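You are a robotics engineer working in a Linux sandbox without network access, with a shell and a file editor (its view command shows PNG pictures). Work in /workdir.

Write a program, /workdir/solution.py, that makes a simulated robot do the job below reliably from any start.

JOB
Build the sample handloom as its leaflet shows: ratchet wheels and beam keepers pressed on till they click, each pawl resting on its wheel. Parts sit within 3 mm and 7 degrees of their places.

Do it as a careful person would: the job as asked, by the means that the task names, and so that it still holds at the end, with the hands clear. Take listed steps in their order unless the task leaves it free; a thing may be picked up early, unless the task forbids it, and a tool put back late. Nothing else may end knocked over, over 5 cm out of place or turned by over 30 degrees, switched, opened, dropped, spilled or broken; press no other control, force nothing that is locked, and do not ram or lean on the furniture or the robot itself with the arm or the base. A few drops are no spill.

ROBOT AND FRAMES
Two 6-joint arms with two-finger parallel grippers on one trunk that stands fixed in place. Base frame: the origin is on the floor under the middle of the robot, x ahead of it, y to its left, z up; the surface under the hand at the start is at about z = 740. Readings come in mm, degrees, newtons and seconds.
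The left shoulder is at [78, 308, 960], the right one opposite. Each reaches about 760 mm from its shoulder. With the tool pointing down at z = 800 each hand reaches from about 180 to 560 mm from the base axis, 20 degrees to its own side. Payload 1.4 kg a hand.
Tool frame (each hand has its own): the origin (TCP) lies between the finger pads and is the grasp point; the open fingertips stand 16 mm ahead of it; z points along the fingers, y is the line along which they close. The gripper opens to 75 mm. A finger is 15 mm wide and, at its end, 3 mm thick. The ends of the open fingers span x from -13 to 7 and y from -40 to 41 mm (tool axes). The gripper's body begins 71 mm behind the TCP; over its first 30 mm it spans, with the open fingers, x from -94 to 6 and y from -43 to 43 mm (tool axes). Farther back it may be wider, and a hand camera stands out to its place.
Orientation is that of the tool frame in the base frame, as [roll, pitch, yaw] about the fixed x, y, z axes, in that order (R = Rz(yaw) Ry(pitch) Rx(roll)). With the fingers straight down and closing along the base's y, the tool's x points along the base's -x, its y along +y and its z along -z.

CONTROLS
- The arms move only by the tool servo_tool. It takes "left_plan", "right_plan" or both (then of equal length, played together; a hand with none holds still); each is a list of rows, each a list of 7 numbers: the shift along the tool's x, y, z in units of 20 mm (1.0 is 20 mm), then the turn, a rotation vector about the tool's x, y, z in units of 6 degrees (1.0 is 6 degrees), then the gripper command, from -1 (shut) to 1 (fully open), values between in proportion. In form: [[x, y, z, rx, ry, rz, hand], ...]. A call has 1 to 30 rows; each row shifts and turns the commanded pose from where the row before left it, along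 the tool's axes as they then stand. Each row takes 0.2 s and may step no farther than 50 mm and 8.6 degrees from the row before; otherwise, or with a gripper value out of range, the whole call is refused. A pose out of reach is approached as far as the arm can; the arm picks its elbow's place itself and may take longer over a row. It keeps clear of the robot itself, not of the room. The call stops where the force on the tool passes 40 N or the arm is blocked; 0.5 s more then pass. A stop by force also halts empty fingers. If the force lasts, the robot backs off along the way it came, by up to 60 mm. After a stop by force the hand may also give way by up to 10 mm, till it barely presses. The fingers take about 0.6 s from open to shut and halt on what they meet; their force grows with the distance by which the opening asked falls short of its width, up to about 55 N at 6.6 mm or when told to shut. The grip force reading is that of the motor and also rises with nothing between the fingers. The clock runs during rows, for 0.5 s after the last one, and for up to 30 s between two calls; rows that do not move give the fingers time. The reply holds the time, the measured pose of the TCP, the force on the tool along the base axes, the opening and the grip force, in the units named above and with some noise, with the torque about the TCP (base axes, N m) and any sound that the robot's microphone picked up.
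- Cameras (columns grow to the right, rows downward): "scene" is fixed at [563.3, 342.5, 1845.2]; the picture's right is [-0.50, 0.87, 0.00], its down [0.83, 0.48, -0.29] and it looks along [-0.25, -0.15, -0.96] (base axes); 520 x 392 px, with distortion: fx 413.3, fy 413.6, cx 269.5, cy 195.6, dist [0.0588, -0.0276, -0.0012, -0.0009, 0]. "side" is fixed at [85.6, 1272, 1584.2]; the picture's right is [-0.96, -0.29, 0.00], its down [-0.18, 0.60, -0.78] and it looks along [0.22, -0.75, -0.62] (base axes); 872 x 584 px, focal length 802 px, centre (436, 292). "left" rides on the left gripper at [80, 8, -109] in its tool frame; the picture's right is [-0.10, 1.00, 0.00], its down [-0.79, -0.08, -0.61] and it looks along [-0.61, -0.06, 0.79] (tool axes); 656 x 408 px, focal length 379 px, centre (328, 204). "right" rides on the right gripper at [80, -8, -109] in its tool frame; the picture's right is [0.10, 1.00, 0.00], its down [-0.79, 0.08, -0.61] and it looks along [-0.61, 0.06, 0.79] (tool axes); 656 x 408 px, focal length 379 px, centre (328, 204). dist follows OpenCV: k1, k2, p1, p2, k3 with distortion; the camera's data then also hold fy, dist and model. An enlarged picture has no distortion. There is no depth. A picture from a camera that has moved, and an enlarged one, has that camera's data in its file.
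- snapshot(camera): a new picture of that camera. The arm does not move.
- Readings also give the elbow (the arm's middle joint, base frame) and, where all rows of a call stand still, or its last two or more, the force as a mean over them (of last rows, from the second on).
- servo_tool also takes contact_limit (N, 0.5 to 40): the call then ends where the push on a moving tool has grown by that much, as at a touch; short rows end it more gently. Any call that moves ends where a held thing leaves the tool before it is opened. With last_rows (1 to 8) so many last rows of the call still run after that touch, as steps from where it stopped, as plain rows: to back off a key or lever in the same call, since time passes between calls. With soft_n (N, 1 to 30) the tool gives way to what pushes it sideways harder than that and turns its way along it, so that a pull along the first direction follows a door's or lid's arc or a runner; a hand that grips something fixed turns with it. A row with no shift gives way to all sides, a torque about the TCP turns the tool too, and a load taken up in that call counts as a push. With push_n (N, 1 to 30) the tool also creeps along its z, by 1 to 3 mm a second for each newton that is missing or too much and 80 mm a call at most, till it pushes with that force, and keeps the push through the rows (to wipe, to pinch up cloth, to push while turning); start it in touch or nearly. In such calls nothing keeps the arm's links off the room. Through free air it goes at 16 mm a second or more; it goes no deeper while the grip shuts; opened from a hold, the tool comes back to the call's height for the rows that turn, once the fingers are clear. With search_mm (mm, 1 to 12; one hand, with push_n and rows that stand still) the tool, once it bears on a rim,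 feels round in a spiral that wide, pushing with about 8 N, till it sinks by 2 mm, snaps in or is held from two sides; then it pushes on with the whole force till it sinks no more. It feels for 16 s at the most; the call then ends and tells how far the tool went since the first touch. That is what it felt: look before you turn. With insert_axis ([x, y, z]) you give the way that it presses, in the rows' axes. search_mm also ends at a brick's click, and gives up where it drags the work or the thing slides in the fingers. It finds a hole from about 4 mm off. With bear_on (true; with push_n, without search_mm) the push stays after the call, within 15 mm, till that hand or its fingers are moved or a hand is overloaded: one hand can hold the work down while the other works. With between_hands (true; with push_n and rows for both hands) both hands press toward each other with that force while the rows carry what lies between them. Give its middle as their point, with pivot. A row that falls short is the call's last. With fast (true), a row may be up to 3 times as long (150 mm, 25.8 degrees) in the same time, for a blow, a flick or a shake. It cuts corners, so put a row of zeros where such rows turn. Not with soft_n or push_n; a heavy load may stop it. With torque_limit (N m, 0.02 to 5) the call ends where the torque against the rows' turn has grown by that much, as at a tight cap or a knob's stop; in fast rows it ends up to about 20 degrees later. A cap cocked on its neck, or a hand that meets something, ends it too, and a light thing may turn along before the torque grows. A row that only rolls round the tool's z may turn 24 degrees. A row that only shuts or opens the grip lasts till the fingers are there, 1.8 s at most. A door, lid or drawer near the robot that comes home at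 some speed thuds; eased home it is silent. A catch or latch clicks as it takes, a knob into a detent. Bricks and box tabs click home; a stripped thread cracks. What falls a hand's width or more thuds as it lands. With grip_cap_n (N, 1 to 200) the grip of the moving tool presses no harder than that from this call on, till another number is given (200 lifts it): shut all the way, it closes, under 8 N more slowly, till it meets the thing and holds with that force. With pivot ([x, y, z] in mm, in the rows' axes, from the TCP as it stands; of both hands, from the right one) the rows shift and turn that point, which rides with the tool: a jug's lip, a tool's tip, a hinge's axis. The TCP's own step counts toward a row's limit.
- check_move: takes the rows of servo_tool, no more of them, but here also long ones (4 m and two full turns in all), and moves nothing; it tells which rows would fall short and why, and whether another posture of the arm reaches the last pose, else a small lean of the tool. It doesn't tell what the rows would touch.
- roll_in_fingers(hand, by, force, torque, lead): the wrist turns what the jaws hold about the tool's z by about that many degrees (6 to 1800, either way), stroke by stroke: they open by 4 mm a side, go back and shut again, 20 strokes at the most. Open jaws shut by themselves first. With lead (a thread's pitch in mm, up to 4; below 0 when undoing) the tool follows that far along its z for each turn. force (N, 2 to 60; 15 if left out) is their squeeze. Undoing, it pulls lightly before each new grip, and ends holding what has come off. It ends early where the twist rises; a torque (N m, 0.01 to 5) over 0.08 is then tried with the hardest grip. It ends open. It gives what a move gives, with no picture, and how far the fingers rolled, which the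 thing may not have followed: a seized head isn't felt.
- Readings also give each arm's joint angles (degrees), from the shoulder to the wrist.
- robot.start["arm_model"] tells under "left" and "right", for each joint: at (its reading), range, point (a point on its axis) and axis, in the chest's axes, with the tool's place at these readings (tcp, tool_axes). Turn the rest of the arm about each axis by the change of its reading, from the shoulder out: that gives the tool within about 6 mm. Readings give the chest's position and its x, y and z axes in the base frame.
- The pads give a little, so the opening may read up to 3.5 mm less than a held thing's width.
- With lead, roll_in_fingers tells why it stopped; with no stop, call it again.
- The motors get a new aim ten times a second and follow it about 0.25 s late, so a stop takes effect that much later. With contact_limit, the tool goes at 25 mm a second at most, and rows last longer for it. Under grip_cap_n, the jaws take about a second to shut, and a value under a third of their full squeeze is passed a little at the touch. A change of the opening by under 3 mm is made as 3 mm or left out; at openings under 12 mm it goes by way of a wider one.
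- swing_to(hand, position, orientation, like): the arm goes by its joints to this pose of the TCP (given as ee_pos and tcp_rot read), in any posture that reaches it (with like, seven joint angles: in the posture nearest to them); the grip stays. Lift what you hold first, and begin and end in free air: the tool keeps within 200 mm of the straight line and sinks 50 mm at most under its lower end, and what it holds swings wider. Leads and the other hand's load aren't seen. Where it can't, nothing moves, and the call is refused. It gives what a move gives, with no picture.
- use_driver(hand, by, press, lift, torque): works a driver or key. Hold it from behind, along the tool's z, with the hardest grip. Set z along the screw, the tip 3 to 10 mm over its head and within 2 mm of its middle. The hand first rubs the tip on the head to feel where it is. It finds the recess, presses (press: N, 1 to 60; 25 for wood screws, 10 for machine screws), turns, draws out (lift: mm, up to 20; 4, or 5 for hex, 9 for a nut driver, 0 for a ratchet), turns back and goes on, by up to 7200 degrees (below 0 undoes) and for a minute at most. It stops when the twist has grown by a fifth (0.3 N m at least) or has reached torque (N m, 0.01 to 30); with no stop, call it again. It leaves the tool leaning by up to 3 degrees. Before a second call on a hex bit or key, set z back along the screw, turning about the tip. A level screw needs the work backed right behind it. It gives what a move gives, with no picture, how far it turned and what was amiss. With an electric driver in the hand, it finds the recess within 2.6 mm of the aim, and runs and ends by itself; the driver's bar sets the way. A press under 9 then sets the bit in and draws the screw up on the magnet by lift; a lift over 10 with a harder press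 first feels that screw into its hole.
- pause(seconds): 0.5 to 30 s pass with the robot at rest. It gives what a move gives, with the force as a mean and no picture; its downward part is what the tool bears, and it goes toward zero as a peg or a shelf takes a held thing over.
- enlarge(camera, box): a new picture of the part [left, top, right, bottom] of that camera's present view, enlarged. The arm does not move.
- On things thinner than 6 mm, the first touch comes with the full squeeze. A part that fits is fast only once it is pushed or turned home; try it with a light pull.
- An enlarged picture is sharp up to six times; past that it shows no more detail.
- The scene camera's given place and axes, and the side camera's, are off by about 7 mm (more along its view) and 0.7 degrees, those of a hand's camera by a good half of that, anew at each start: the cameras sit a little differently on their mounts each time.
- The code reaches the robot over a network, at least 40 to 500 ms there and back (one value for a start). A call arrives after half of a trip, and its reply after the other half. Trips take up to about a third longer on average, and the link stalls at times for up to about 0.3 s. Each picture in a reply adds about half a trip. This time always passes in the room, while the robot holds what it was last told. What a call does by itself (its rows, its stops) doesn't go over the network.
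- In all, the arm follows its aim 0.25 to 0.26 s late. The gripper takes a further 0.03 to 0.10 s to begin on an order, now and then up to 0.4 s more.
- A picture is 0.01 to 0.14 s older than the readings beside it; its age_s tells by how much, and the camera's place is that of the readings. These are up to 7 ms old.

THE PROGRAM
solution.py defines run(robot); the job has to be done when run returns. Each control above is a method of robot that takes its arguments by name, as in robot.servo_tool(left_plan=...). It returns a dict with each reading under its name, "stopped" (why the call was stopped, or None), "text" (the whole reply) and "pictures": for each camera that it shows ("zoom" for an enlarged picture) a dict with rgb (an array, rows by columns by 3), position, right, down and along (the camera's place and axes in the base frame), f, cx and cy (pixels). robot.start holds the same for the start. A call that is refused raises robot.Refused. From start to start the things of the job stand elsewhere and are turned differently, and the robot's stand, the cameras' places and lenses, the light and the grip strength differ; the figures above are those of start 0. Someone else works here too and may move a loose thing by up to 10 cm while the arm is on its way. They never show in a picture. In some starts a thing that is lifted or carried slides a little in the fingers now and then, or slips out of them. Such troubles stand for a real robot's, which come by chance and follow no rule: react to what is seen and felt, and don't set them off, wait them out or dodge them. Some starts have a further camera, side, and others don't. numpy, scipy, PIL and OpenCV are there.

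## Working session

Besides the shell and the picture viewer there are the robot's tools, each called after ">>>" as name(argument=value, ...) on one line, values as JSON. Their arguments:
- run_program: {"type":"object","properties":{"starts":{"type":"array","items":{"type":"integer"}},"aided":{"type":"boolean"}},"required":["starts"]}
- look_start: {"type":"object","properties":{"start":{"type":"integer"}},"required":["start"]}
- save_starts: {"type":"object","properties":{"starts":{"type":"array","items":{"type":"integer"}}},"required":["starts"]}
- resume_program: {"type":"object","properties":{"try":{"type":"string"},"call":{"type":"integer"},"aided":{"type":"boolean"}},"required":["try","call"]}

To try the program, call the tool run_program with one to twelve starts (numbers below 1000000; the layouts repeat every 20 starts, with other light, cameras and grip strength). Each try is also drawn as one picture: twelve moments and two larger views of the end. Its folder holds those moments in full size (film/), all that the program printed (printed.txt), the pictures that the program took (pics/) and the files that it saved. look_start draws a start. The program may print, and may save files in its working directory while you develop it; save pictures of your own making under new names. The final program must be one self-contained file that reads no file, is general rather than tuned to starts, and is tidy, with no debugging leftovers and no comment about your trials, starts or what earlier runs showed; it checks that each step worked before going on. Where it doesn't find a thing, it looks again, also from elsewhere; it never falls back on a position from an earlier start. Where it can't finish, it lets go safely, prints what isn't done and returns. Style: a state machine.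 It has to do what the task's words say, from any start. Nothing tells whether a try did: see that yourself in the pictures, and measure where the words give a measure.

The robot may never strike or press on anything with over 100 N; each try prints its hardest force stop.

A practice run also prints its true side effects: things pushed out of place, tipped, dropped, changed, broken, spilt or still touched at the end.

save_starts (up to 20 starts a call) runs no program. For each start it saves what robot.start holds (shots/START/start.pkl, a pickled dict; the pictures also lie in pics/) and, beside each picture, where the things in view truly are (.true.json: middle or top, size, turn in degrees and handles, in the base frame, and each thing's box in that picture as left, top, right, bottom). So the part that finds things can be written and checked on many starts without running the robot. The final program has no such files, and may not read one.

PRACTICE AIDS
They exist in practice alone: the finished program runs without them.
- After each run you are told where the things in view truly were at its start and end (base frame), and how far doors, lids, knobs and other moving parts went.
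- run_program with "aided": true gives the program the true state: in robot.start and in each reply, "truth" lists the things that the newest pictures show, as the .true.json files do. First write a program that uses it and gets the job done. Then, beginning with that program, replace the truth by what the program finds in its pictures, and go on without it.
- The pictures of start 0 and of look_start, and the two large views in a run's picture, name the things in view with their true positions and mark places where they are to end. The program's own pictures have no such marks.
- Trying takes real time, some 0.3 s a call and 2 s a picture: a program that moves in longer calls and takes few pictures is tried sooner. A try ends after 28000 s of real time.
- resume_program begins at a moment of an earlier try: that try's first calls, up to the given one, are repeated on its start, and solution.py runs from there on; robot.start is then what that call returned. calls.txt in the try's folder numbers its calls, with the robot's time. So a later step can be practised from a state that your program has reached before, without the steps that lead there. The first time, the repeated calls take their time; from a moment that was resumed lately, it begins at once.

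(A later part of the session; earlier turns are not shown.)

```bash
cd /workdir && cat src/g_world.py
```

```text
# ---------------------------------------------------------------- what is where

class World:
    """The arms and the things as far as they are known, and the ways of looking at them."""

    def __init__(self, robot):
        self.robot = robot
        self.arms = [Arm(robot, name) for name in ('left', 'right')]
        self.trunk = Thing('trunk', TRUNK, pose())
        self.things = [Thing('table', SHAPES['table'], flat(0, 0, TABLE)), self.trunk, Thing('shoulders', SHOULDERS, pose())]
        self.overhead = camera_pose(robot.start['pictures']['scene'])
        self.built = {}

    def named(self, name):
        return [t for t in self.things if t.name == name]

    @property
    def base(self):
        return self.named('base')[0]

    @property
    def holders(self):
        return [t for t in self.things if t.name in FLOORS]

    def riders(self, holder):
        return [holder] + [t for t in self.things if t.holder is holder]

    def other(self, arm):
        return next(a for a in self.arms if a is not arm)

    def nearest(self, point):
        return min(self.arms, key=lambda arm: np.linalg.norm(arm.nominal[:3, 3] - point))

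    def holder_under(self, part):
        """The tray or base that a part lies on, if any."""
        return next((t for t in self.holders
                     if (np.abs(apply(inv(t.T) @ part.T, part.shape.middle) - t.shape.middle)
                         < (t.shape.high - t.shape.low) / 2)[:2].all()), None)

    def build_in(self, part, seat):
        self.built[part], part.T, part.holder = seat, self.base.T @ seat, self.base

    def bodies(self):
        return [t for arm in self.arms for t in arm.body()]

    def mover(self, arm, opening=None):
        things = self.things + self.other(arm).body()
        return Mover(arm, things, max(arm.opening, arm.asked) if opening is None else opening, arm.load, arm.grip)

    def travel(self, arm, q):
        arm.watching = False
        arm.play(self.mover(arm).rows(arm.aim, q))
        if apart(arm.tool, arm.aimed)[0] > 12:
            arm.aim = arm.q

    def reach(self, arm, tool):
        """Takes the tool from anywhere to a pose in free air."""
        arm.local = np.eye(4)
        q = arm.joints(tool)
        if not np.isfinite(strain(q)):
            raise Setback('out of reach')
        self.travel(arm, q)

    def park(self, arm):
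        arm.local = np.eye(4)
        if np.abs(arm.aim - arm.parked).max() > 1:
            self.travel(arm, arm.parked)

    def zoomed(self, camera, T, point=None, size=None):
        """A view from a camera at T: all of it, or the part that is size mm high round a point."""
        whole = View(self.robot.start['pictures'][camera], T)
        middle, extent = whole.size / 2, whole.size
        if point is not None:
            middle, depth = whole.project(point)
            extent = whole.size * np.clip(size * whole.f / depth / whole.size[1], 1 / 6, 1)
        corner = np.clip(middle - extent / 2, 0, whole.size - extent)
        reply = self.robot.enlarge(camera=camera, box=np.r_[corner, corner + extent].round().astype(int).tolist())
        return View(reply['pictures']['zoom'], T)

    def sliding(self, holder, shift, degrees):
        return Freedom(self.riders(holder), apply(holder.T, holder.shape.middle), (shift, shift, 0), (0, 0, degrees))

    def unseen(self, things):
        """All that may hide some things from above."""
        return [t for t in self.things if t not in things] + self.bodies()

    def locate(self, view, holder, centre, span, yaws):
        """Looks for a tray, the base or the leaflet, with what it holds, up to span from centre."""
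        things, level, options = self.riders(holder), TABLE - holder.shape.low[2], []
        group, known = [(t.shape, inv(holder.T) @ t.T) for t in things], self.unseen(things)

        def put(T):
            for thing, (_, local) in zip(things, group):
                thing.T = T @ local
        taken = [apply(t.T, t.shape.middle) for t in self.holders if t is not holder]
        found = [T for _, T in hunt(view, group, known, (*centre, level), span, 8, yaws, 24)
                 if all(np.linalg.norm((apply(T, holder.shape.middle) - point)[:2]) > 200 for point in taken)]
        before = holder.T
        for T in found[:4]:
            put(hunt(view, group, known, T[:3, 3], (60, 60), 4, heading(T) + np.arange(-8, 9, 2), 1)[0][1])
            fit = Fit([view], things, known + things, [Freedom(things, holder.T[:3, 3], (8, 8, 0), (0, 0, 2)),
                                                       Freedom(things, holder.T[:3, 3], (0, 0, 6), (0.6, 0.6, 0))], 24)
            if fit.support[holder] > 0.4:
                options.append((fit.score, flat(*holder.T[:2, 3], level, heading(holder.T))))
        put(max(options, key=lambda option: option[0], default=(0, before))[1])
        if not options:
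            raise Setback(f'the {holder.name} is not to be seen')

    def survey(self):
        """Finds the big things in the picture from above, and that camera's true pose with them."""
        del self.things[3:]
        whole = self.zoomed('scene', self.overhead)
        for name, yaws in (('fittings tray', range(0, 360, 8)), ('base', range(0, 180, 8)),
                           ('frame tray', range(0, 360, 8)), ('leaflet', range(-48, 49, 8))):
            holder = Thing(name, SHAPES[name], pose())
            self.things += [holder] + [Thing(kind, SHAPES[kind], T, holder) for kind, T in PACKING.get(name, [])]
            self.locate(whole, holder, (520, 250), (350, 750), yaws)
        views = [whole] + [self.zoomed('scene', self.overhead, apply(t.T, t.shape.middle), 380) for t in self.holders]
        big, middle = self.holders + self.named('leaflet'), self.base.T[:3, 3]
        freedoms = [Freedom(views + self.things[3:], middle, (12, 12, 0), (0, 0, 0.7)),
                    Freedom(views, middle, (0, 0, 10), (0.7, 0.7, 0))]
        Fit(views, big + [self.trunk], self.things + self.bodies(), freedoms + [self.sliding(t, 4, 1) for t in big], 64)
        self.overhead = whole.T

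    def refit(self, holder):
        """Looks from above where a tray or the base stands now."""
        for _ in range(2):
            view = self.zoomed('scene', self.overhead, apply(holder.T, holder.shape.middle), 420)
            fit = Fit([view], self.riders(holder), self.things + self.bodies(), [self.sliding(holder, 5, 1.5)], 48)
            if fit.support[holder] > 0.6:
                return
            self.locate(self.zoomed('scene', self.overhead), holder, holder.T[:2, 3], (250, 250),
                        heading(holder.T) + np.arange(-64, 65, 8))

    def vantage(self, arm, point, bearing, slope, distance):
        """The tool pose from which the hand's camera sees a point past the fingers; bearing is from the arm's foot."""
        x, y = point[:2] - arm.nominal[:2, 3]
        R = turn(Z, math.degrees(math.atan2(y, x)) + bearing) @ turn(Y, slope - 69) @ DOWN
        return pose(point - R @ (distance * turn(Y, -21) @ Z + arm.mount[:3, 3]), R)

    def calibrate(self, arm):
        """Finds where the camera sits on the hand by the fingers, and the arm's errors by the things."""
        tray = self.named('frame tray' if arm.side > 0 else 'fittings tray')[0]
        near, far = apply(tray.T, tray.shape.middle), self.base.T[:3, 3]
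        shots = [(0.5, 0, 55), (0.0, 0, 75), (0.2, 75, 65), (0.2, -75, 65), (1.0, 0, 50), (0.4, 45, 45), (0.4, -45, 45),
                 (0.0, 0, 40)]
        fingers, nominal, pictures = arm.body()[:3], arm.mount, []
        for thing in fingers:
            thing.T = inv(arm.tool) @ thing.T
        for share, bearing, slope in shots:
            qs = arm.joints(np.array([self.vantage(arm, near + share * (far - near), bearing, slope, d) for d in (400, 450, 500)]))
            qs = qs[np.isfinite(strain(qs))]
            lower = arm.joints(shifted(arm.links(qs)[3], (20, 0, -45)))
            qs = qs[self.mover(arm).room(np.where(np.isfinite(lower), lower, qs)) > 15] if len(qs) else qs
            if len(qs):
                self.travel(arm, qs[0])
                pictures.append(self.robot.snapshot(camera=arm.name)['pictures'][arm.name])
                views = [View(p, nominal) for p in pictures]
                Fit(views, fingers[:2], fingers, [Freedom(views, nominal[:3, 3], (1.9, 1.9, 4), 0.25, nominal[:3, :3])], 16)
                arm.mount = views[0].T
                view = View(pictures[-1], arm.tool @ arm.mount)
                riding = self.riding(arm, view)
                seen = self.holders + [t for t in self.things if t.name.endswith(('side', 'beam'))]
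                fit = Fit([view], seen, self.things + riding.members[1:] + self.other(arm).body(), [riding], 100, 150)
                if fit.share(seen) > 0.5:
                    arm.learn(view.T, riding.basis @ fit.spread @ riding.basis.T)
        if len(arm.sightings) < 3:
            raise Setback(f'the {arm.name} camera does not show the things')

    @staticmethod
    def riding(arm, view):
        """The freedom of a hand's camera, with all that rides with it."""
        freedom = Freedom([view] + arm.body()[:3] + ([arm.load] if arm.load else []), arm.tool[:3, 3], 1, 1)
        freedom.basis = arm.camera_doubt()
        return freedom

    def watch(self, arm, point, things, eye):
        """Brings a free hand to where its camera shows some things round a point, from another side than an eye."""
        arm.local, arm.watching, options = np.eye(4), False, []
        stands = itertools.product(range(-100, 101, 20), (12, 25, 38, 52, 68), (250, 320, 400, 480, 560, 640))
        qs = arm.joints(np.array([self.vantage(arm, point, *stand) for stand in stands]))
        qs = qs[strain(qs) < 2]
        qs = qs[self.mover(arm).room(qs, 24.0) > 23] if len(qs) else qs
        points = [apply(t.T, t.shape.points) for t in things]
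        points = [p[np.argsort(np.linalg.norm(p - point, axis=1))[:360:8]] for p in points]
        screens, sight = self.things + self.other(arm).body(), unit(point - eye)
        for q in qs:
            lens = (arm.links(q)[3, 0] @ arm.mount)[:3, 3]
            seen = [(cast(lens, p - lens, screens, lambda t: t.shape.fringe)[0] > 0.997).mean() + 0.02 for p in points]
            across = np.linalg.norm(np.cross(unit(point - lens), sight))
            options.append((seen[0] * np.mean(seen[1:] or 1) * across / (1 + strain(q) + np.abs(q - arm.aim).max() / 200), q))
        if options:
            self.travel(arm, max(options, key=lambda option: option[0])[1])
            arm.watching = True

    def show(self, point, thing):
        """Parks the hands and has one of them watch a thing round a point. Tells which, if either can."""
        for arm in self.arms:
            self.park(arm)
        for arm in (self.nearest(point), self.other(self.nearest(point))):
            self.watch(arm, point, [thing], self.overhead[:3, 3])
            if arm.watching:
                return arm
        return None

    def look(self, arm, parts=(), freedoms=(), starts=12, close=None, slack=1.5):
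        """Fits the trays, the loom, the hand's load and some more parts to a picture from the hand.

        The part close is also looked at from above, and by the other hand if that is watching. The load may have
        slid in the fingers by about slack mm."""
        views = [View(self.robot.snapshot(camera=arm.name)['pictures'][arm.name], arm.tool @ arm.mount)]
        riding, tool, other = self.riding(arm, views[0]), arm.tool, self.other(arm)
        freedoms = [riding, *freedoms] + [self.sliding(t, 1.5, 0.4) for t in self.holders]
        for part, seat in self.built.items():
            part.T = self.base.T @ seat
            freedoms.append(Freedom([part], part.T[:3, 3], *PLAY[part.name.split()[-1]], self.base.T[:3, :3]))
        rocking = [t for t in self.built if not t.name.endswith(('side', 'post', 'heddle'))]
        freedoms.append(Freedom(rocking, self.base.T[:3, 3], (0, 1.5, 0), 0, self.base.T[:3, :3]))
        parts = list(dict.fromkeys([*parts, *self.holders, *self.built]))
        if close:
            field = apply(close.T, close.shape.middle), close.shape.reach + 170
            views.append(self.zoomed('scene', self.overhead, *field))
            if other.watching:
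                views.append(self.zoomed(other.name, other.tool @ other.mount, *field))
                freedoms.append(self.riding(other, views[-1]))
        if arm.load:
            slipped = untwist(arm.grip @ inv(arm.flush), np.zeros(3)) * (1, 0, 1, 0, 1, 0)
            arm.load.T = tool @ twist(slipped, np.zeros(3)) @ arm.flush
            along_x, _, along_z = slack + 0.012 * np.ptp(apply(arm.grip, arm.load.shape.corners), axis=0)
            freedoms.append(Freedom([arm.load], tool[:3, 3], (along_x, 0.4, along_z), (0.5, 2 * slack, 0.5), tool[:3, :3]))
            parts.append(arm.load)
        fit = Fit(views, parts, self.things + riding.members[1:4] + arm.body()[3:] + other.body(), freedoms, starts, 160)
        for seeing, view in zip((arm, other), views[::2]):
            seeing.local = view.T @ inv(seeing.camera(seeing.q, seeing.errors))
        if arm.load:
            arm.grip = inv(arm.tool) @ arm.load.T
        return fit


class Search:
    """Finds a part anew that is not where it was thought to be."""

    TILE, LIKELY, SURE = 240.0, 0.5, 0.62

    def __init__(self, world, part, misses):
        """misses holds the points at which it was found before, to no avail."""
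        self.world, self.part, self.shape, self.misses = world, part, part.shape, misses
        self.known = [t for t in world.things if t is not part]

    def doubt(self, point):
        return 0.08 * sum(np.linalg.norm(point - miss) < 12 for miss in self.misses)

    def guesses(self, view, centre):
        """The likeliest poses at which the part lies round centre, with their scores."""
        Rs = attitudes(self.part.name, False)
        scores, rays = Clues(view, self.known, self.shape, centre).match(Rs, 0.55 * self.TILE)
        for k in np.argsort(-scores)[:12]:
            floor = view.eye + rays[k] * min(cast(view.eye, rays[k:k + 1], self.known)[0][0], 2000)
            height = -((self.shape.corners - self.shape.middle) @ Rs[k][2]).min()
            point = floor + rays[k] * height / rays[k, 2]
            yield scores[k] - self.doubt(point), pose(point - Rs[k] @ self.shape.middle, Rs[k])

    def from_above(self, centre):
        return self.world.zoomed('scene', self.world.overhead, centre, self.TILE + 2.2 * self.shape.reach)

    def from_hand(self, centre):
        arm = self.world.show(centre, Thing(self.part.name, self.shape, pose(centre)))
        if not arm:
            return self.from_above(centre)
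        self.world.look(arm, starts=24)
        return self.world.zoomed(arm.name, arm.tool @ arm.mount, centre, self.TILE + 2.2 * self.shape.reach)

    def examine(self, guess):
        """Looks at a place from above and with a hand. Tells how well the part fits there at best, and in what pose."""
        world, part, shape = self.world, self.part, self.shape
        part.T, point, size = guess, apply(guess, shape.middle), 2 * shape.reach + 80
        for arm in world.arms:
            world.park(arm)
        views = [world.zoomed('scene', world.overhead, point, size)]
        arm = world.show(point, part)
        if not arm:
            return 0.0, guess
        world.look(arm, starts=24)
        views.append(world.zoomed(arm.name, arm.tool @ arm.mount, point, size))
        Rs, starts, options = attitudes(part.name, True), [guess], []
        scores, rays = zip(*[Clues(view, self.known, shape, point).match(Rs, 30) for view in views])
        points, gaps_between = crossing(np.array([view.eye for view in views]), np.array(rays))
        for k in np.argsort(gaps_between / 40 - sum(scores))[:60]:
            T = pose(points[k] - Rs[k] @ shape.middle, Rs[k])
            if len(starts) < 12 and all(shape.depth(apply(inv(T) @ S, shape.corners)).max() > 3 for S in starts):
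                starts.append(T)
        for part.T in starts:
            middle = apply(part.T, shape.middle)
            fit = Fit(views, [part], world.things, [Freedom([part], middle, 2.5, 120 / shape.reach + 2)], 24)
            sunken = max(TABLE - 2 - apply(part.T, shape.corners)[:, 2].min(), 0)
            options.append((fit.support[part] * fit.count[part] / (fit.count[part] + 12) - sunken / 30, part.T))
        support, T = max(options, key=lambda option: option[0])
        return support - self.doubt(apply(T, shape.middle)), T

    def run(self, last):
        """Looks round the pose last, then all over the table, and at last with the hands. Tells whether it found it."""
        world, middle = self.world, np.r_[apply(last, self.shape.middle)[:2], TABLE + 15]
        across = unit(np.cross(world.overhead[:3, 0], Z))
        tiles = [middle + self.TILE * (i * across + j * np.cross(across, Z)) for i in range(-5, 6) for j in range(-5, 6)]
        tiles = sorted((p for p in tiles if p[0] > 80 and np.linalg.norm(p - world.nearest(p).nominal[:3, 3]) < 720),
                       key=lambda p: np.linalg.norm(p - middle))
        best, tried = (0.0, last), []
        for seeing, centres, guesses in ((self.from_above, [middle], [(self.LIKELY, last)]),
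                                         (self.from_above, tiles[1:], []), (self.from_hand, tiles[:9], [])):
            for arm in world.arms:
                world.park(arm)
            guesses += [guess for centre in centres for guess in self.guesses(seeing(centre), centre)]
            fresh = len(tried) + 3
            for score, T in sorted(guesses, key=lambda guess: -guess[0]):
                point = apply(T, self.shape.middle)
                if score >= self.LIKELY and len(tried) < fresh and all(np.linalg.norm(point - p) > 20 for p in tried):
                    tried.append(point)
                    best = max(best, self.examine(T), key=lambda option: option[0])
                    if best[0] > self.SURE + 0.1:
                        break
            if best[0] > self.SURE:
                break
        self.part.T = best[1] if best[0] > self.SURE else last
        return best[0] > self.SURE
```

```bash
cd /workdir && cat src/f_loom.py
```

```text
# ---------------------------------------------------------------- the loom

U, V = 0, 1


class Fitting:
    """How a kind of part goes home, along way in the base's frame. U and V are the two directions across that way.

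    The part leads with a point nose mm ahead of its origin. rims tells with how many mm to go it can land on
    something, and in which directions it is then to be swept. In each direction it comes leaning by slant degrees
    and aside mm from its middle, and its guides may give way by give mm. For the last short mm there is no room
    for the fingers to open."""

    def __init__(self, nose, rims, slant, aside, give=(0, 0), way=-Z, short=0.0, clicks=False):
        self.nose, self.rims, self.way, self.short, self.clicks = nose, rims, way, short, clicks
        self.slant, self.aside, self.give = (np.array(pair, float) for pair in (slant, aside, give))
        self.levels = np.array([max((left for left, axes in rims.items() if axis in axes), default=0) for axis in (U, V)])
        self.entry = max(rims) + 2


FITTINGS = {
    'side': Fitting(0, {14: (V, U), 7: (U,)}, (1, 12), (3, 4), (4, 0)),
    'post': Fitting(0, {17: (V, U)}, (8, 8), (4, 4)),
    'rail': Fitting(-18, {36: (V,), 18: (U,)}, (12, 0), (3.5, 0), (0, 4)),
    'beam': Fitting(0, {41: (V,), 30: (U,)}, (0, 0), (0, 0), (0, 3)),
    'wheel': Fitting(7, {17: (V,)}, (0, -12), (0, 3), way=Y, short=9, clicks=True),
    'keeper': Fitting(17, {17: (U,)}, (12, 0), (4, 0), clicks=True),
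    'pawl': Fitting(5, {16: (V,)}, (0, -12), (0, 3), way=Y, short=7),
    'heddle': Fitting(0, {74: (U,), 67: (V, U)}, (10, 3.5), (3.5, 3), (4, 4)),
    'shuttle': Fitting(5, {8: (U,)}, (8, 0), (4, 0), (2, 4)),
}


# How loosely the parts sit in the loom: sigmas of their shift in mm and their turn in degrees, in the base's axes.
PLAY = {'side': ((0.3, 0.4, 0), (1.5, 0, 0)), 'post': ((0.3, 0.3, 0), (0.8, 0.8, 0)), 'rail': ((0.4, 0.8, 0), 0),
        'beam': ((0.3, 1.8, 0), 0), 'wheel': ((0, 2, 0), (0, 6, 0)), 'keeper': ((0, 1, 0), 0),
        'pawl': ((0, 1.5, 0), (0, 3, 0)), 'heddle': ((1, 1, 0), 0), 'shuttle': ((1, 1, 0), 0)}


class Place:
    """Where a part belongs, in the base's frame. It is put in at T, from where it settles at home."""

    def __init__(self, kind, home, T=None):
        self.kind, self.home, self.fitting = kind, home, FITTINGS[kind.split()[-1]]
        self.T = home if T is None else T
        self.settling = home @ inv(self.T)
        self.part, self.done = None, False

    def holds(self, T):
        """Tells whether the part, at the pose T in the base's frame, sits here."""
        shape, off = SHAPES[self.kind], inv(self.home) @ T
        return np.linalg.norm(apply(off, shape.middle) - shape.middle) < 3.5 and shape.depth(apply(off, shape.corners)).max() < 5.5


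def pawl_place(s):
    """A pawl goes on raised over its wheel, and with its hub ahead, since a finger is in the way of its tip."""
    return Place('pawl', flat(s * 42, -100, 69.5, 90 - 90 * s) @ spun(X, 90) @ spun(Z, -3),
                 flat(s * 42, -99, 69.5, 90 - 93 * s) @ spun(X, 90) @ spun(Z, 5))


def leaflet_steps():
    return [
        [Place('plain side', flat(0, 85, -14)), Place('pinned side', flat(0, -85, -14))],
        [Place('post', flat(0, 64, -17, 180)), Place('post', flat(0, -64, -17))]
        + mirrored(lambda s: Place('rail', flat(s * 128, 0, 30, 90))),
        [Place('cloth beam', flat(-85, 0, 40.6, 90)), Place('warp beam', flat(85, 0, 40.6, 90))],
        mirrored(lambda s: Place('wheel', pose((s * 85, -100, 40.6)) @ spun(X, 90)))
        + [Place('keeper', flat(s * 85, t * 85, 66)) for t in (-1, 1) for s in (-1, 1)],
        mirrored(pawl_place) + [Place('heddle', flat(0, 0, 23, 90)), Place('shuttle', flat(-35, 0, 88, 90))]]


class Hold:
    """A family of grips: the fingertips at one of the tips, closing along across, and pointing along towards
    after a lean about across. They open by gap a side, and only a hold that fits is used to put a part in."""

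    def __init__(self, tips, across, towards, width, leans=range(-60, 61, 10), gap=7.0, fits=True, cost=0.0):
        self.width, self.gap, self.fits = width, gap, fits
        self.tools, self.costs = [], []
        for (rank, tip), lean, y in itertools.product(enumerate(tips), leans, (across, -across)):
            z = turn(across, lean) @ towards
            self.tools.append(pose(tip - TIP[2] * z, np.column_stack([np.cross(y, z), y, z])))
            self.costs.append(cost + 0.3 * rank + (lean / 70) ** 2)


class Kind:
    """The grips of a kind of part as tool poses in its frame, and the turns that leave it as it was."""

    def __init__(self, name, holds, alike):
        self.shape, self.alike = SHAPES[name], np.array(alike)
        rows = [(T, cost, h.width, h.gap, h.fits) for h in holds for T, cost in zip(h.tools, h.costs)]
        tools, costs, widths, gaps, fits = (np.array(column) for column in zip(*rows))
        alone = Obstacles([Thing(name, self.shape, pose())])
        free = alone.room(hand_pieces(tools, widths + 2 * gaps)) > 1.5
        self.tools = (self.alike[:, None] @ tools[free]).reshape(-1, 4, 4)
        self.costs, self.widths, self.gaps, self.fits = (np.tile(a[free], len(alike)) for a in (costs, widths, gaps, fits))
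        self.openings = self.widths + 2 * self.gaps


@functools.cache
def kind_of(name):
    same, half_turn = [pose()], [pose(), spun(Z, 180)]
    if name.endswith('side'):
        fallen = mirrored(lambda s: Hold([(x, 3 * s, 73) for x in (-107, 107)], X, s * Y, 30.8, (-20, 0, 20), 3.5, False))
        return Kind(name, [Hold([(0, 0, 77), (12, 0, 77), (-12, 0, 77)], Y, -Z, 12)] + fallen, same)
    if name.endswith('beam'):
        tips = [(x, 0, -7) for x in (0, 20, -20, 40, -40)]
        return Kind(name, [Hold(tips, Y, -Z, 34 if name == 'cloth beam' else 40, range(-60, 61, 15), gap=5.0)],
                    [spun(X, a) for a in range(0, 360, 20)])
    if name == 'rail':
        return Kind(name, [Hold([(x, 0, 24) for x in (0, 25, -25)], Y, -Z, 10),
                           Hold([(x, 2.5, 22) for x in (55, -55)], Z, Y, 44, (-30, 0, 30), 5.0, False)], half_turn)
    if name == 'post':
        return Kind(name, [Hold([(0, 0, 88), (0, 0, 96)], X, -Z, 24),
                           Hold([(0, 0, 40)], X, -Z, 24, (-90, -70, 70, 90), fits=False),
                           Hold([(0, 0, 30)], Y, -Z, 20, (-90, -70, 70, 90), fits=False)], same)
    if name == 'heddle':
        return Kind(name, [Hold([(x, 0, 72) for x in (0, 25, -25)], Y, -Z, 10)], half_turn)
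    if name == 'shuttle':
        return Kind(name, [Hold([(x, 0, -4) for x in (0, 20, -20, 40, -40)], Y, -Z, 27, gap=5.0),
                           Hold([(x, 0, 0) for x in (75, -75)], Z, Y, 10, (-30, 0, 30), fits=False)],
                    half_turn + [T @ spun(X, 180) for T in half_turn])
    if name == 'keeper':
        wide = range(-90, 91, 15)
        return Kind(name, [Hold([(0, 0, 2.5), (0, 0, 5), (8, 0, 4), (11, 0, 4)], Y, -Z, 15, wide, gap=5.0),
                           Hold([(0, 0, 2.5), (0, 0, 5), (0, 3, 6), (0, -3, 6)], X, -Z, 30, wide, gap=4.0, cost=0.3),
                           Hold([(0, y, -10) for y in (3, -3)], X, -Z, 12, range(90, 271, 30), 5.0, False),
                           Hold([(0, 0, -8)], Y, -Z, 12, range(90, 271, 30), 5.0, False)], half_turn)
    if name == 'wheel':
        return Kind(name, [Hold([(0, 0, -4)], Y, -Z, 44, (-40, -20, 0, 20, 40), gap=5.0, fits=False),
                           Hold([(10, 0, 0)], Z, -X, 14, (0,), gap=4.0)],
                    [spun(Z, a) @ spun(X, b) for a in np.arange(0, 360, 22.5) for b in (0, 180)])
    return Kind(name, [Hold([(0, 0, -2.5)], Y, -Z, 18, (-40, -20, 0, 20, 40), gap=5.0, fits=False),
                       Hold([(34, -3, 0)], Z, -Y, 10, gap=4.0)], [pose(), spun(X, 180)])


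def lying(shape, R):
    return pose(-(shape.corners @ R[2]).min() * Z, R)


def rests_of(name):
    """The poses in which a part can lie on the level z = 0; in the first it is safe to put it down."""
    ups = {'post': (Z, X, -X, Y, -Y), 'keeper': (Z, -Z, (0, 1, 0.09), (0.88, 0, 0.47)), 'rail': (Z, Y), 'heddle': (Z, Y),
           'plain side': (Z, Y, -Y), 'pinned side': (Z, -Y, (0, 0.97, 0.23)), 'pawl': (Z, (-0.08, 1, 0))}.get(name, [Z])
    return [lying(SHAPES[name], Rotation.align_vectors([Z], [unit(up)])[0].as_matrix()) for up in ups]


def attitudes(name, tilted):
    """The ways in which a part may lie turned: at rest on a level, or leaning on something as well."""
    rests = [T[:3, :3] for T in rests_of(name)]
    if tilted:
        rests += [turn(Y, math.degrees(math.acos(1 - (k + 0.5) / 20))) @ turn(Z, 137.5 * k) for k in range(40)]
    return np.vstack([turns(Z, np.arange(0, 360, np.clip(400 / SHAPES[name].reach, 4, 12))) @ R for R in rests])


class Leg:
    """One hand's share in moving a part: its grip, the part's pose at the end, and what happens there."""

    PLACE, PASS, PUT_DOWN = 'place', 'pass', 'put down'

    def __init__(self, arm, tool, width, gap, fits, end=None, ending=None):
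        self.arm, self.tool, self.width, self.gap, self.fits = arm, tool, width, gap, fits
        self.opening, self.end, self.ending = width + 2 * gap, end, ending

    def until(self, end, ending):
        return Leg(self.arm, self.tool, self.width, self.gap, self.fits, end, ending)


class Planner:
    """Finds the legs that take a part to its place: directly, from hand to hand, or by way of a put-down."""

    BACK, LIFT, STAND_OFF = 45.0, 45.0, 20.0
    PASSING, RESTING = 5.0, 7.0

    def __init__(self, arms, things, part, place, base, whim=0):
        """After setbacks, a whim above 0 makes it try other grips."""
        self.arms, self.part, self.kind = arms, part, kind_of(part.name)
        self.costs = self.kind.costs + np.random.default_rng(whim).uniform(0, min(whim, 3), len(self.kind.costs))
        self.things = [t for t in things if t is not part]
        way, short = base[:3, :3] @ place.fitting.way, place.fitting.short
        self.goals = base @ place.T @ self.kind.alike
        self.short, self.out = -way * short, -way * (place.fitting.entry + self.STAND_OFF - short)
        fits, count = self.kind.fits, len(self.kind.tools)
        self.last_costs = {arm: np.full(count, np.inf) for arm in arms}
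        self.last_ends = {arm: np.zeros((count, 4, 4)) for arm in arms}
        for arm in arms:
            self.last_costs[arm][fits], self.last_ends[arm][fits] = self.placing(
                arm, self.kind.tools[fits], self.kind.openings[fits])

    def ease(self, arm, tools, openings, away, most=150):
        """What it costs to work at each of some tool poses, to come along the fingers and to leave by away."""
        qs = [arm.joints(T) for T in (tools, tools @ pose(-self.BACK * Z), shifted(tools, away))]
        cost = sum(strain(q) for q in qs) / 3 + 2.5 * (1 + tools[:, 2, 2])
        rows = np.argsort(cost)[:min(most, np.isfinite(cost).sum())]
        eased = np.full(len(cost), np.inf)
        if len(rows):
            room = Mover(arm, self.things, np.tile(openings[rows], 3)).room(np.vstack([q[rows] for q in qs]), 8.0)
            eased[rows] = cost[rows] + cramped(room.reshape(3, -1).min(0))
        return eased

    def picking(self, arm, T, costs=0.0):
        """For each grip, the cost of picking the part up from the pose T, on top of the given costs."""
        costs, kind = costs + self.costs, self.kind
        ks = np.isfinite(costs)
        costs[ks] += self.ease(arm, T @ kind.tools[ks], kind.openings[ks], self.LIFT * Z, 300)
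        return costs

    def placing(self, arm, tools, openings):
        """For each of some grips: the cost of putting the part in with it, and the part's pose then."""
        every = (shifted(self.goals, self.short) @ tools[:, None]).reshape(-1, 4, 4)
        _, first, back = np.unique((every.reshape(-1, 16) @ np.sqrt(np.arange(16))).round(4), True, True)
        cost = self.ease(arm, every[first], np.repeat(openings, len(self.goals))[first], self.out)
        cost = cost[back].reshape(len(tools), -1)
        return cost.min(1), self.goals[cost.argmin(1)]

    def leg(self, arm, k):
        kind = self.kind
        return Leg(arm, kind.tools[k], kind.widths[k], kind.gaps[k], kind.fits[k], self.last_ends[arm][k], Leg.PLACE)

    def plan(self, held=None):
        """The cost and the legs, beginning with the leg held if the part is in a hand already."""
        if held:
            cost, end = self.placing(held.arm, held.tool[None], np.array([held.opening]))
            firsts, plans = [(0.0, held)], [(cost[0] if held.fits else np.inf, [held.until(end[0], Leg.PLACE)])]
        else:
            firsts, plans = [], []
            for arm in self.arms:
                costs = self.picking(arm, self.part.T)
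                firsts += [(costs[k], self.leg(arm, k)) for k in np.argsort(costs)[:25] if np.isfinite(costs[k])]
                costs = costs + self.last_costs[arm]
                plans.append((costs.min(), [self.leg(arm, costs.argmin())]))
        for planning in (self.passing, self.resting):
            plans += planning(firsts, min(cost for cost, _ in plans))
        cost, legs = min(plans, key=lambda plan: plan[0])
        return cost, legs if np.isfinite(cost) else []

    def passing(self, firsts, limit):
        pairs, plans = [], []
        for cost, leg in firsts:
            taker = next(a for a in self.arms if a is not leg.arm)
            costs = cost + self.PASSING + self.costs + self.last_costs[taker]
            ks = np.argsort(costs)[:min(200, (costs < limit).sum())]
            if len(ks):
                costs = costs[ks] + cramped(self.between_hands(leg, ks) - 1)
                pairs += [(costs[i], leg, self.leg(taker, ks[i])) for i in np.argsort(costs)[:5]]
        for cost, giving, taking in sorted(pairs, key=lambda pair: pair[0])[:40]:
            if cost + 0.5 < limit:
                effort, end = self.meeting(giving, taking)
                plans.append((cost + effort, [giving.until(end, Leg.PASS), taking]))
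                limit = min(limit, cost + effort)
        return plans

    def between_hands(self, leg, ks):
        """The room between the hand of a leg and hands with the grips ks, either of them open."""
        kind, rooms = self.kind, []
        for mine, theirs in ((leg.width, kind.openings), (leg.opening, kind.widths)):
            hand = [Thing('hand', shape, T[0]) for shape, T in hand_pieces(leg.tool[None], mine)]
            rooms.append(Obstacles(hand).room(hand_pieces(kind.tools[ks], theirs[ks]), 8.0))
        return np.minimum(*rooms)

    def meeting(self, giving, taking):
        """The cost of the best pose at which to pass the part on, and that pose."""
        poses = meeting_poses()
        qs = [[leg.arm.joints(poses @ leg.tool @ pose(-back * Z)) for back in (0, self.BACK)] for leg in (giving, taking)]
        cost = sum(strain(q) + (q[:, 3:] ** 2).sum(1) / 12000 for pair in qs for q in pair) / 2
        for k in np.argsort(cost)[:min(8, np.isfinite(cost).sum())]:
            giver, taker = giving.arm.body(qs[0][0][k], giving.opening), taking.arm.pieces(qs[1][0][k], taking.opening)
            rooms = [Obstacles(giver).room(taker[4:]), Obstacles(giver[4:]).room(taker[:4]),
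                     Mover(giving.arm, self.things, giving.opening, self.part, inv(giving.tool)).room([qs[0][0][k]]),
                     Mover(taking.arm, self.things, taking.opening).room([qs[1][0][k]])]
            if min(rooms) > 12:
                return cost[k], poses[k]
        return np.inf, None

    def spots(self, rest, count=500):
        """Poses in which the part can be left on a tray or on the base, lying as it does in the pose rest."""
        rng, shape = np.random.default_rng(0), self.kind.shape
        floors = [t.T @ pose(rng.uniform(t.shape.low, t.shape.high) * (1, 1, 0) + FLOORS[t.name] * Z)
                  for t in self.things if t.name in FLOORS for _ in range(count)]
        spots = np.array([T @ spun(Z, rng.uniform(0, 360)) @ rest @ self.kind.alike[rng.integers(len(self.kind.alike))]
                          for T in floors])
        under = apply(spots, shape.corners[np.argsort(shape.corners[:, 0])[::1 + len(shape.corners) // 16]])
        under[:, :, 2] = under[:, :, 2].min(1, keepdims=True) - 3
        borne = [t.shape.depth(apply(inv(t.T), under.reshape(-1, 3))) < 0 for t in self.things if t.name in FLOORS]
        free = Obstacles(self.things).room([(shape, shifted(spots, 8 * Z))], 8.0) > 7.5
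        return spots[free & np.any(borne, 0).reshape(len(spots), -1).all(1)]

    def anywhere(self, held):
        """The leg that puts a held part down where that is easiest."""
        for rest in rests_of(self.part.name) + [lying(self.kind.shape, self.part.T[:3, :3])]:
            spots = self.spots(rest)
            costs = self.ease(held.arm, spots @ held.tool, np.full(len(spots), held.opening), self.LIFT * Z)
            if np.isfinite(costs).any():
                return held.until(spots[costs.argmin()], Leg.PUT_DOWN)
        raise Setback(f'there is no room to put the {self.part.name} down')

    def resting(self, firsts, limit):
        if not firsts or limit < self.RESTING + 2:
            return []
        spots, plans = self.spots(rests_of(self.part.name)[0]), []
        if not len(spots):
            return []

        def rough(arm, tools, costs):
            at = (spots[:, None] @ tools).reshape(-1, 4, 4)
            return (strain(arm.joints(at)) + 2.5 * (1 + at[:, 2, 2])).reshape(len(spots), -1).T + costs[:, None]
        lasts = {arm: np.argsort(costs + self.costs)[:60] for arm, costs in self.last_costs.items()}
        putting = np.vstack([rough(leg.arm, leg.tool[None], np.array([cost])) for cost, leg in firsts])
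        taking = np.vstack([rough(arm, self.kind.tools[ks], self.last_costs[arm][ks]) for arm, ks in lasts.items()])
        total = putting.min(0) + taking.min(0)
        for k in np.argsort(total)[:min(10, np.isfinite(total).sum())]:
            options = [firsts[i] for i in np.argsort(putting[:, k])[:3]]
            costs = [cost + self.ease(leg.arm, (spots[k] @ leg.tool)[None], np.array([leg.opening]), self.LIFT * Z)[0]
                     for cost, leg in options]
            cost = min(costs) + min(self.picking(arm, spots[k], self.last_costs[arm]).min() for arm in self.arms)
            plans.append((cost + self.RESTING, [options[np.argmin(costs)][1].until(spots[k], Leg.PUT_DOWN)]))
        return plans


def cramped(room):
    """What it costs to work with so little room."""
    return np.where(room > 0.8, 4 / np.maximum(room, 0.8) - 0.5, np.inf)


@functools.cache
def meeting_poses(count=5000):
    poses = np.tile(np.eye(4), (count, 1, 1))
    poses[:, :3, :3] = Rotation.random(count, 0).as_matrix()
    poses[:, :3, 3] = np.random.default_rng(0).uniform((330, -90, 930), (470, 90, 1020), (count, 3))
    return poses
```

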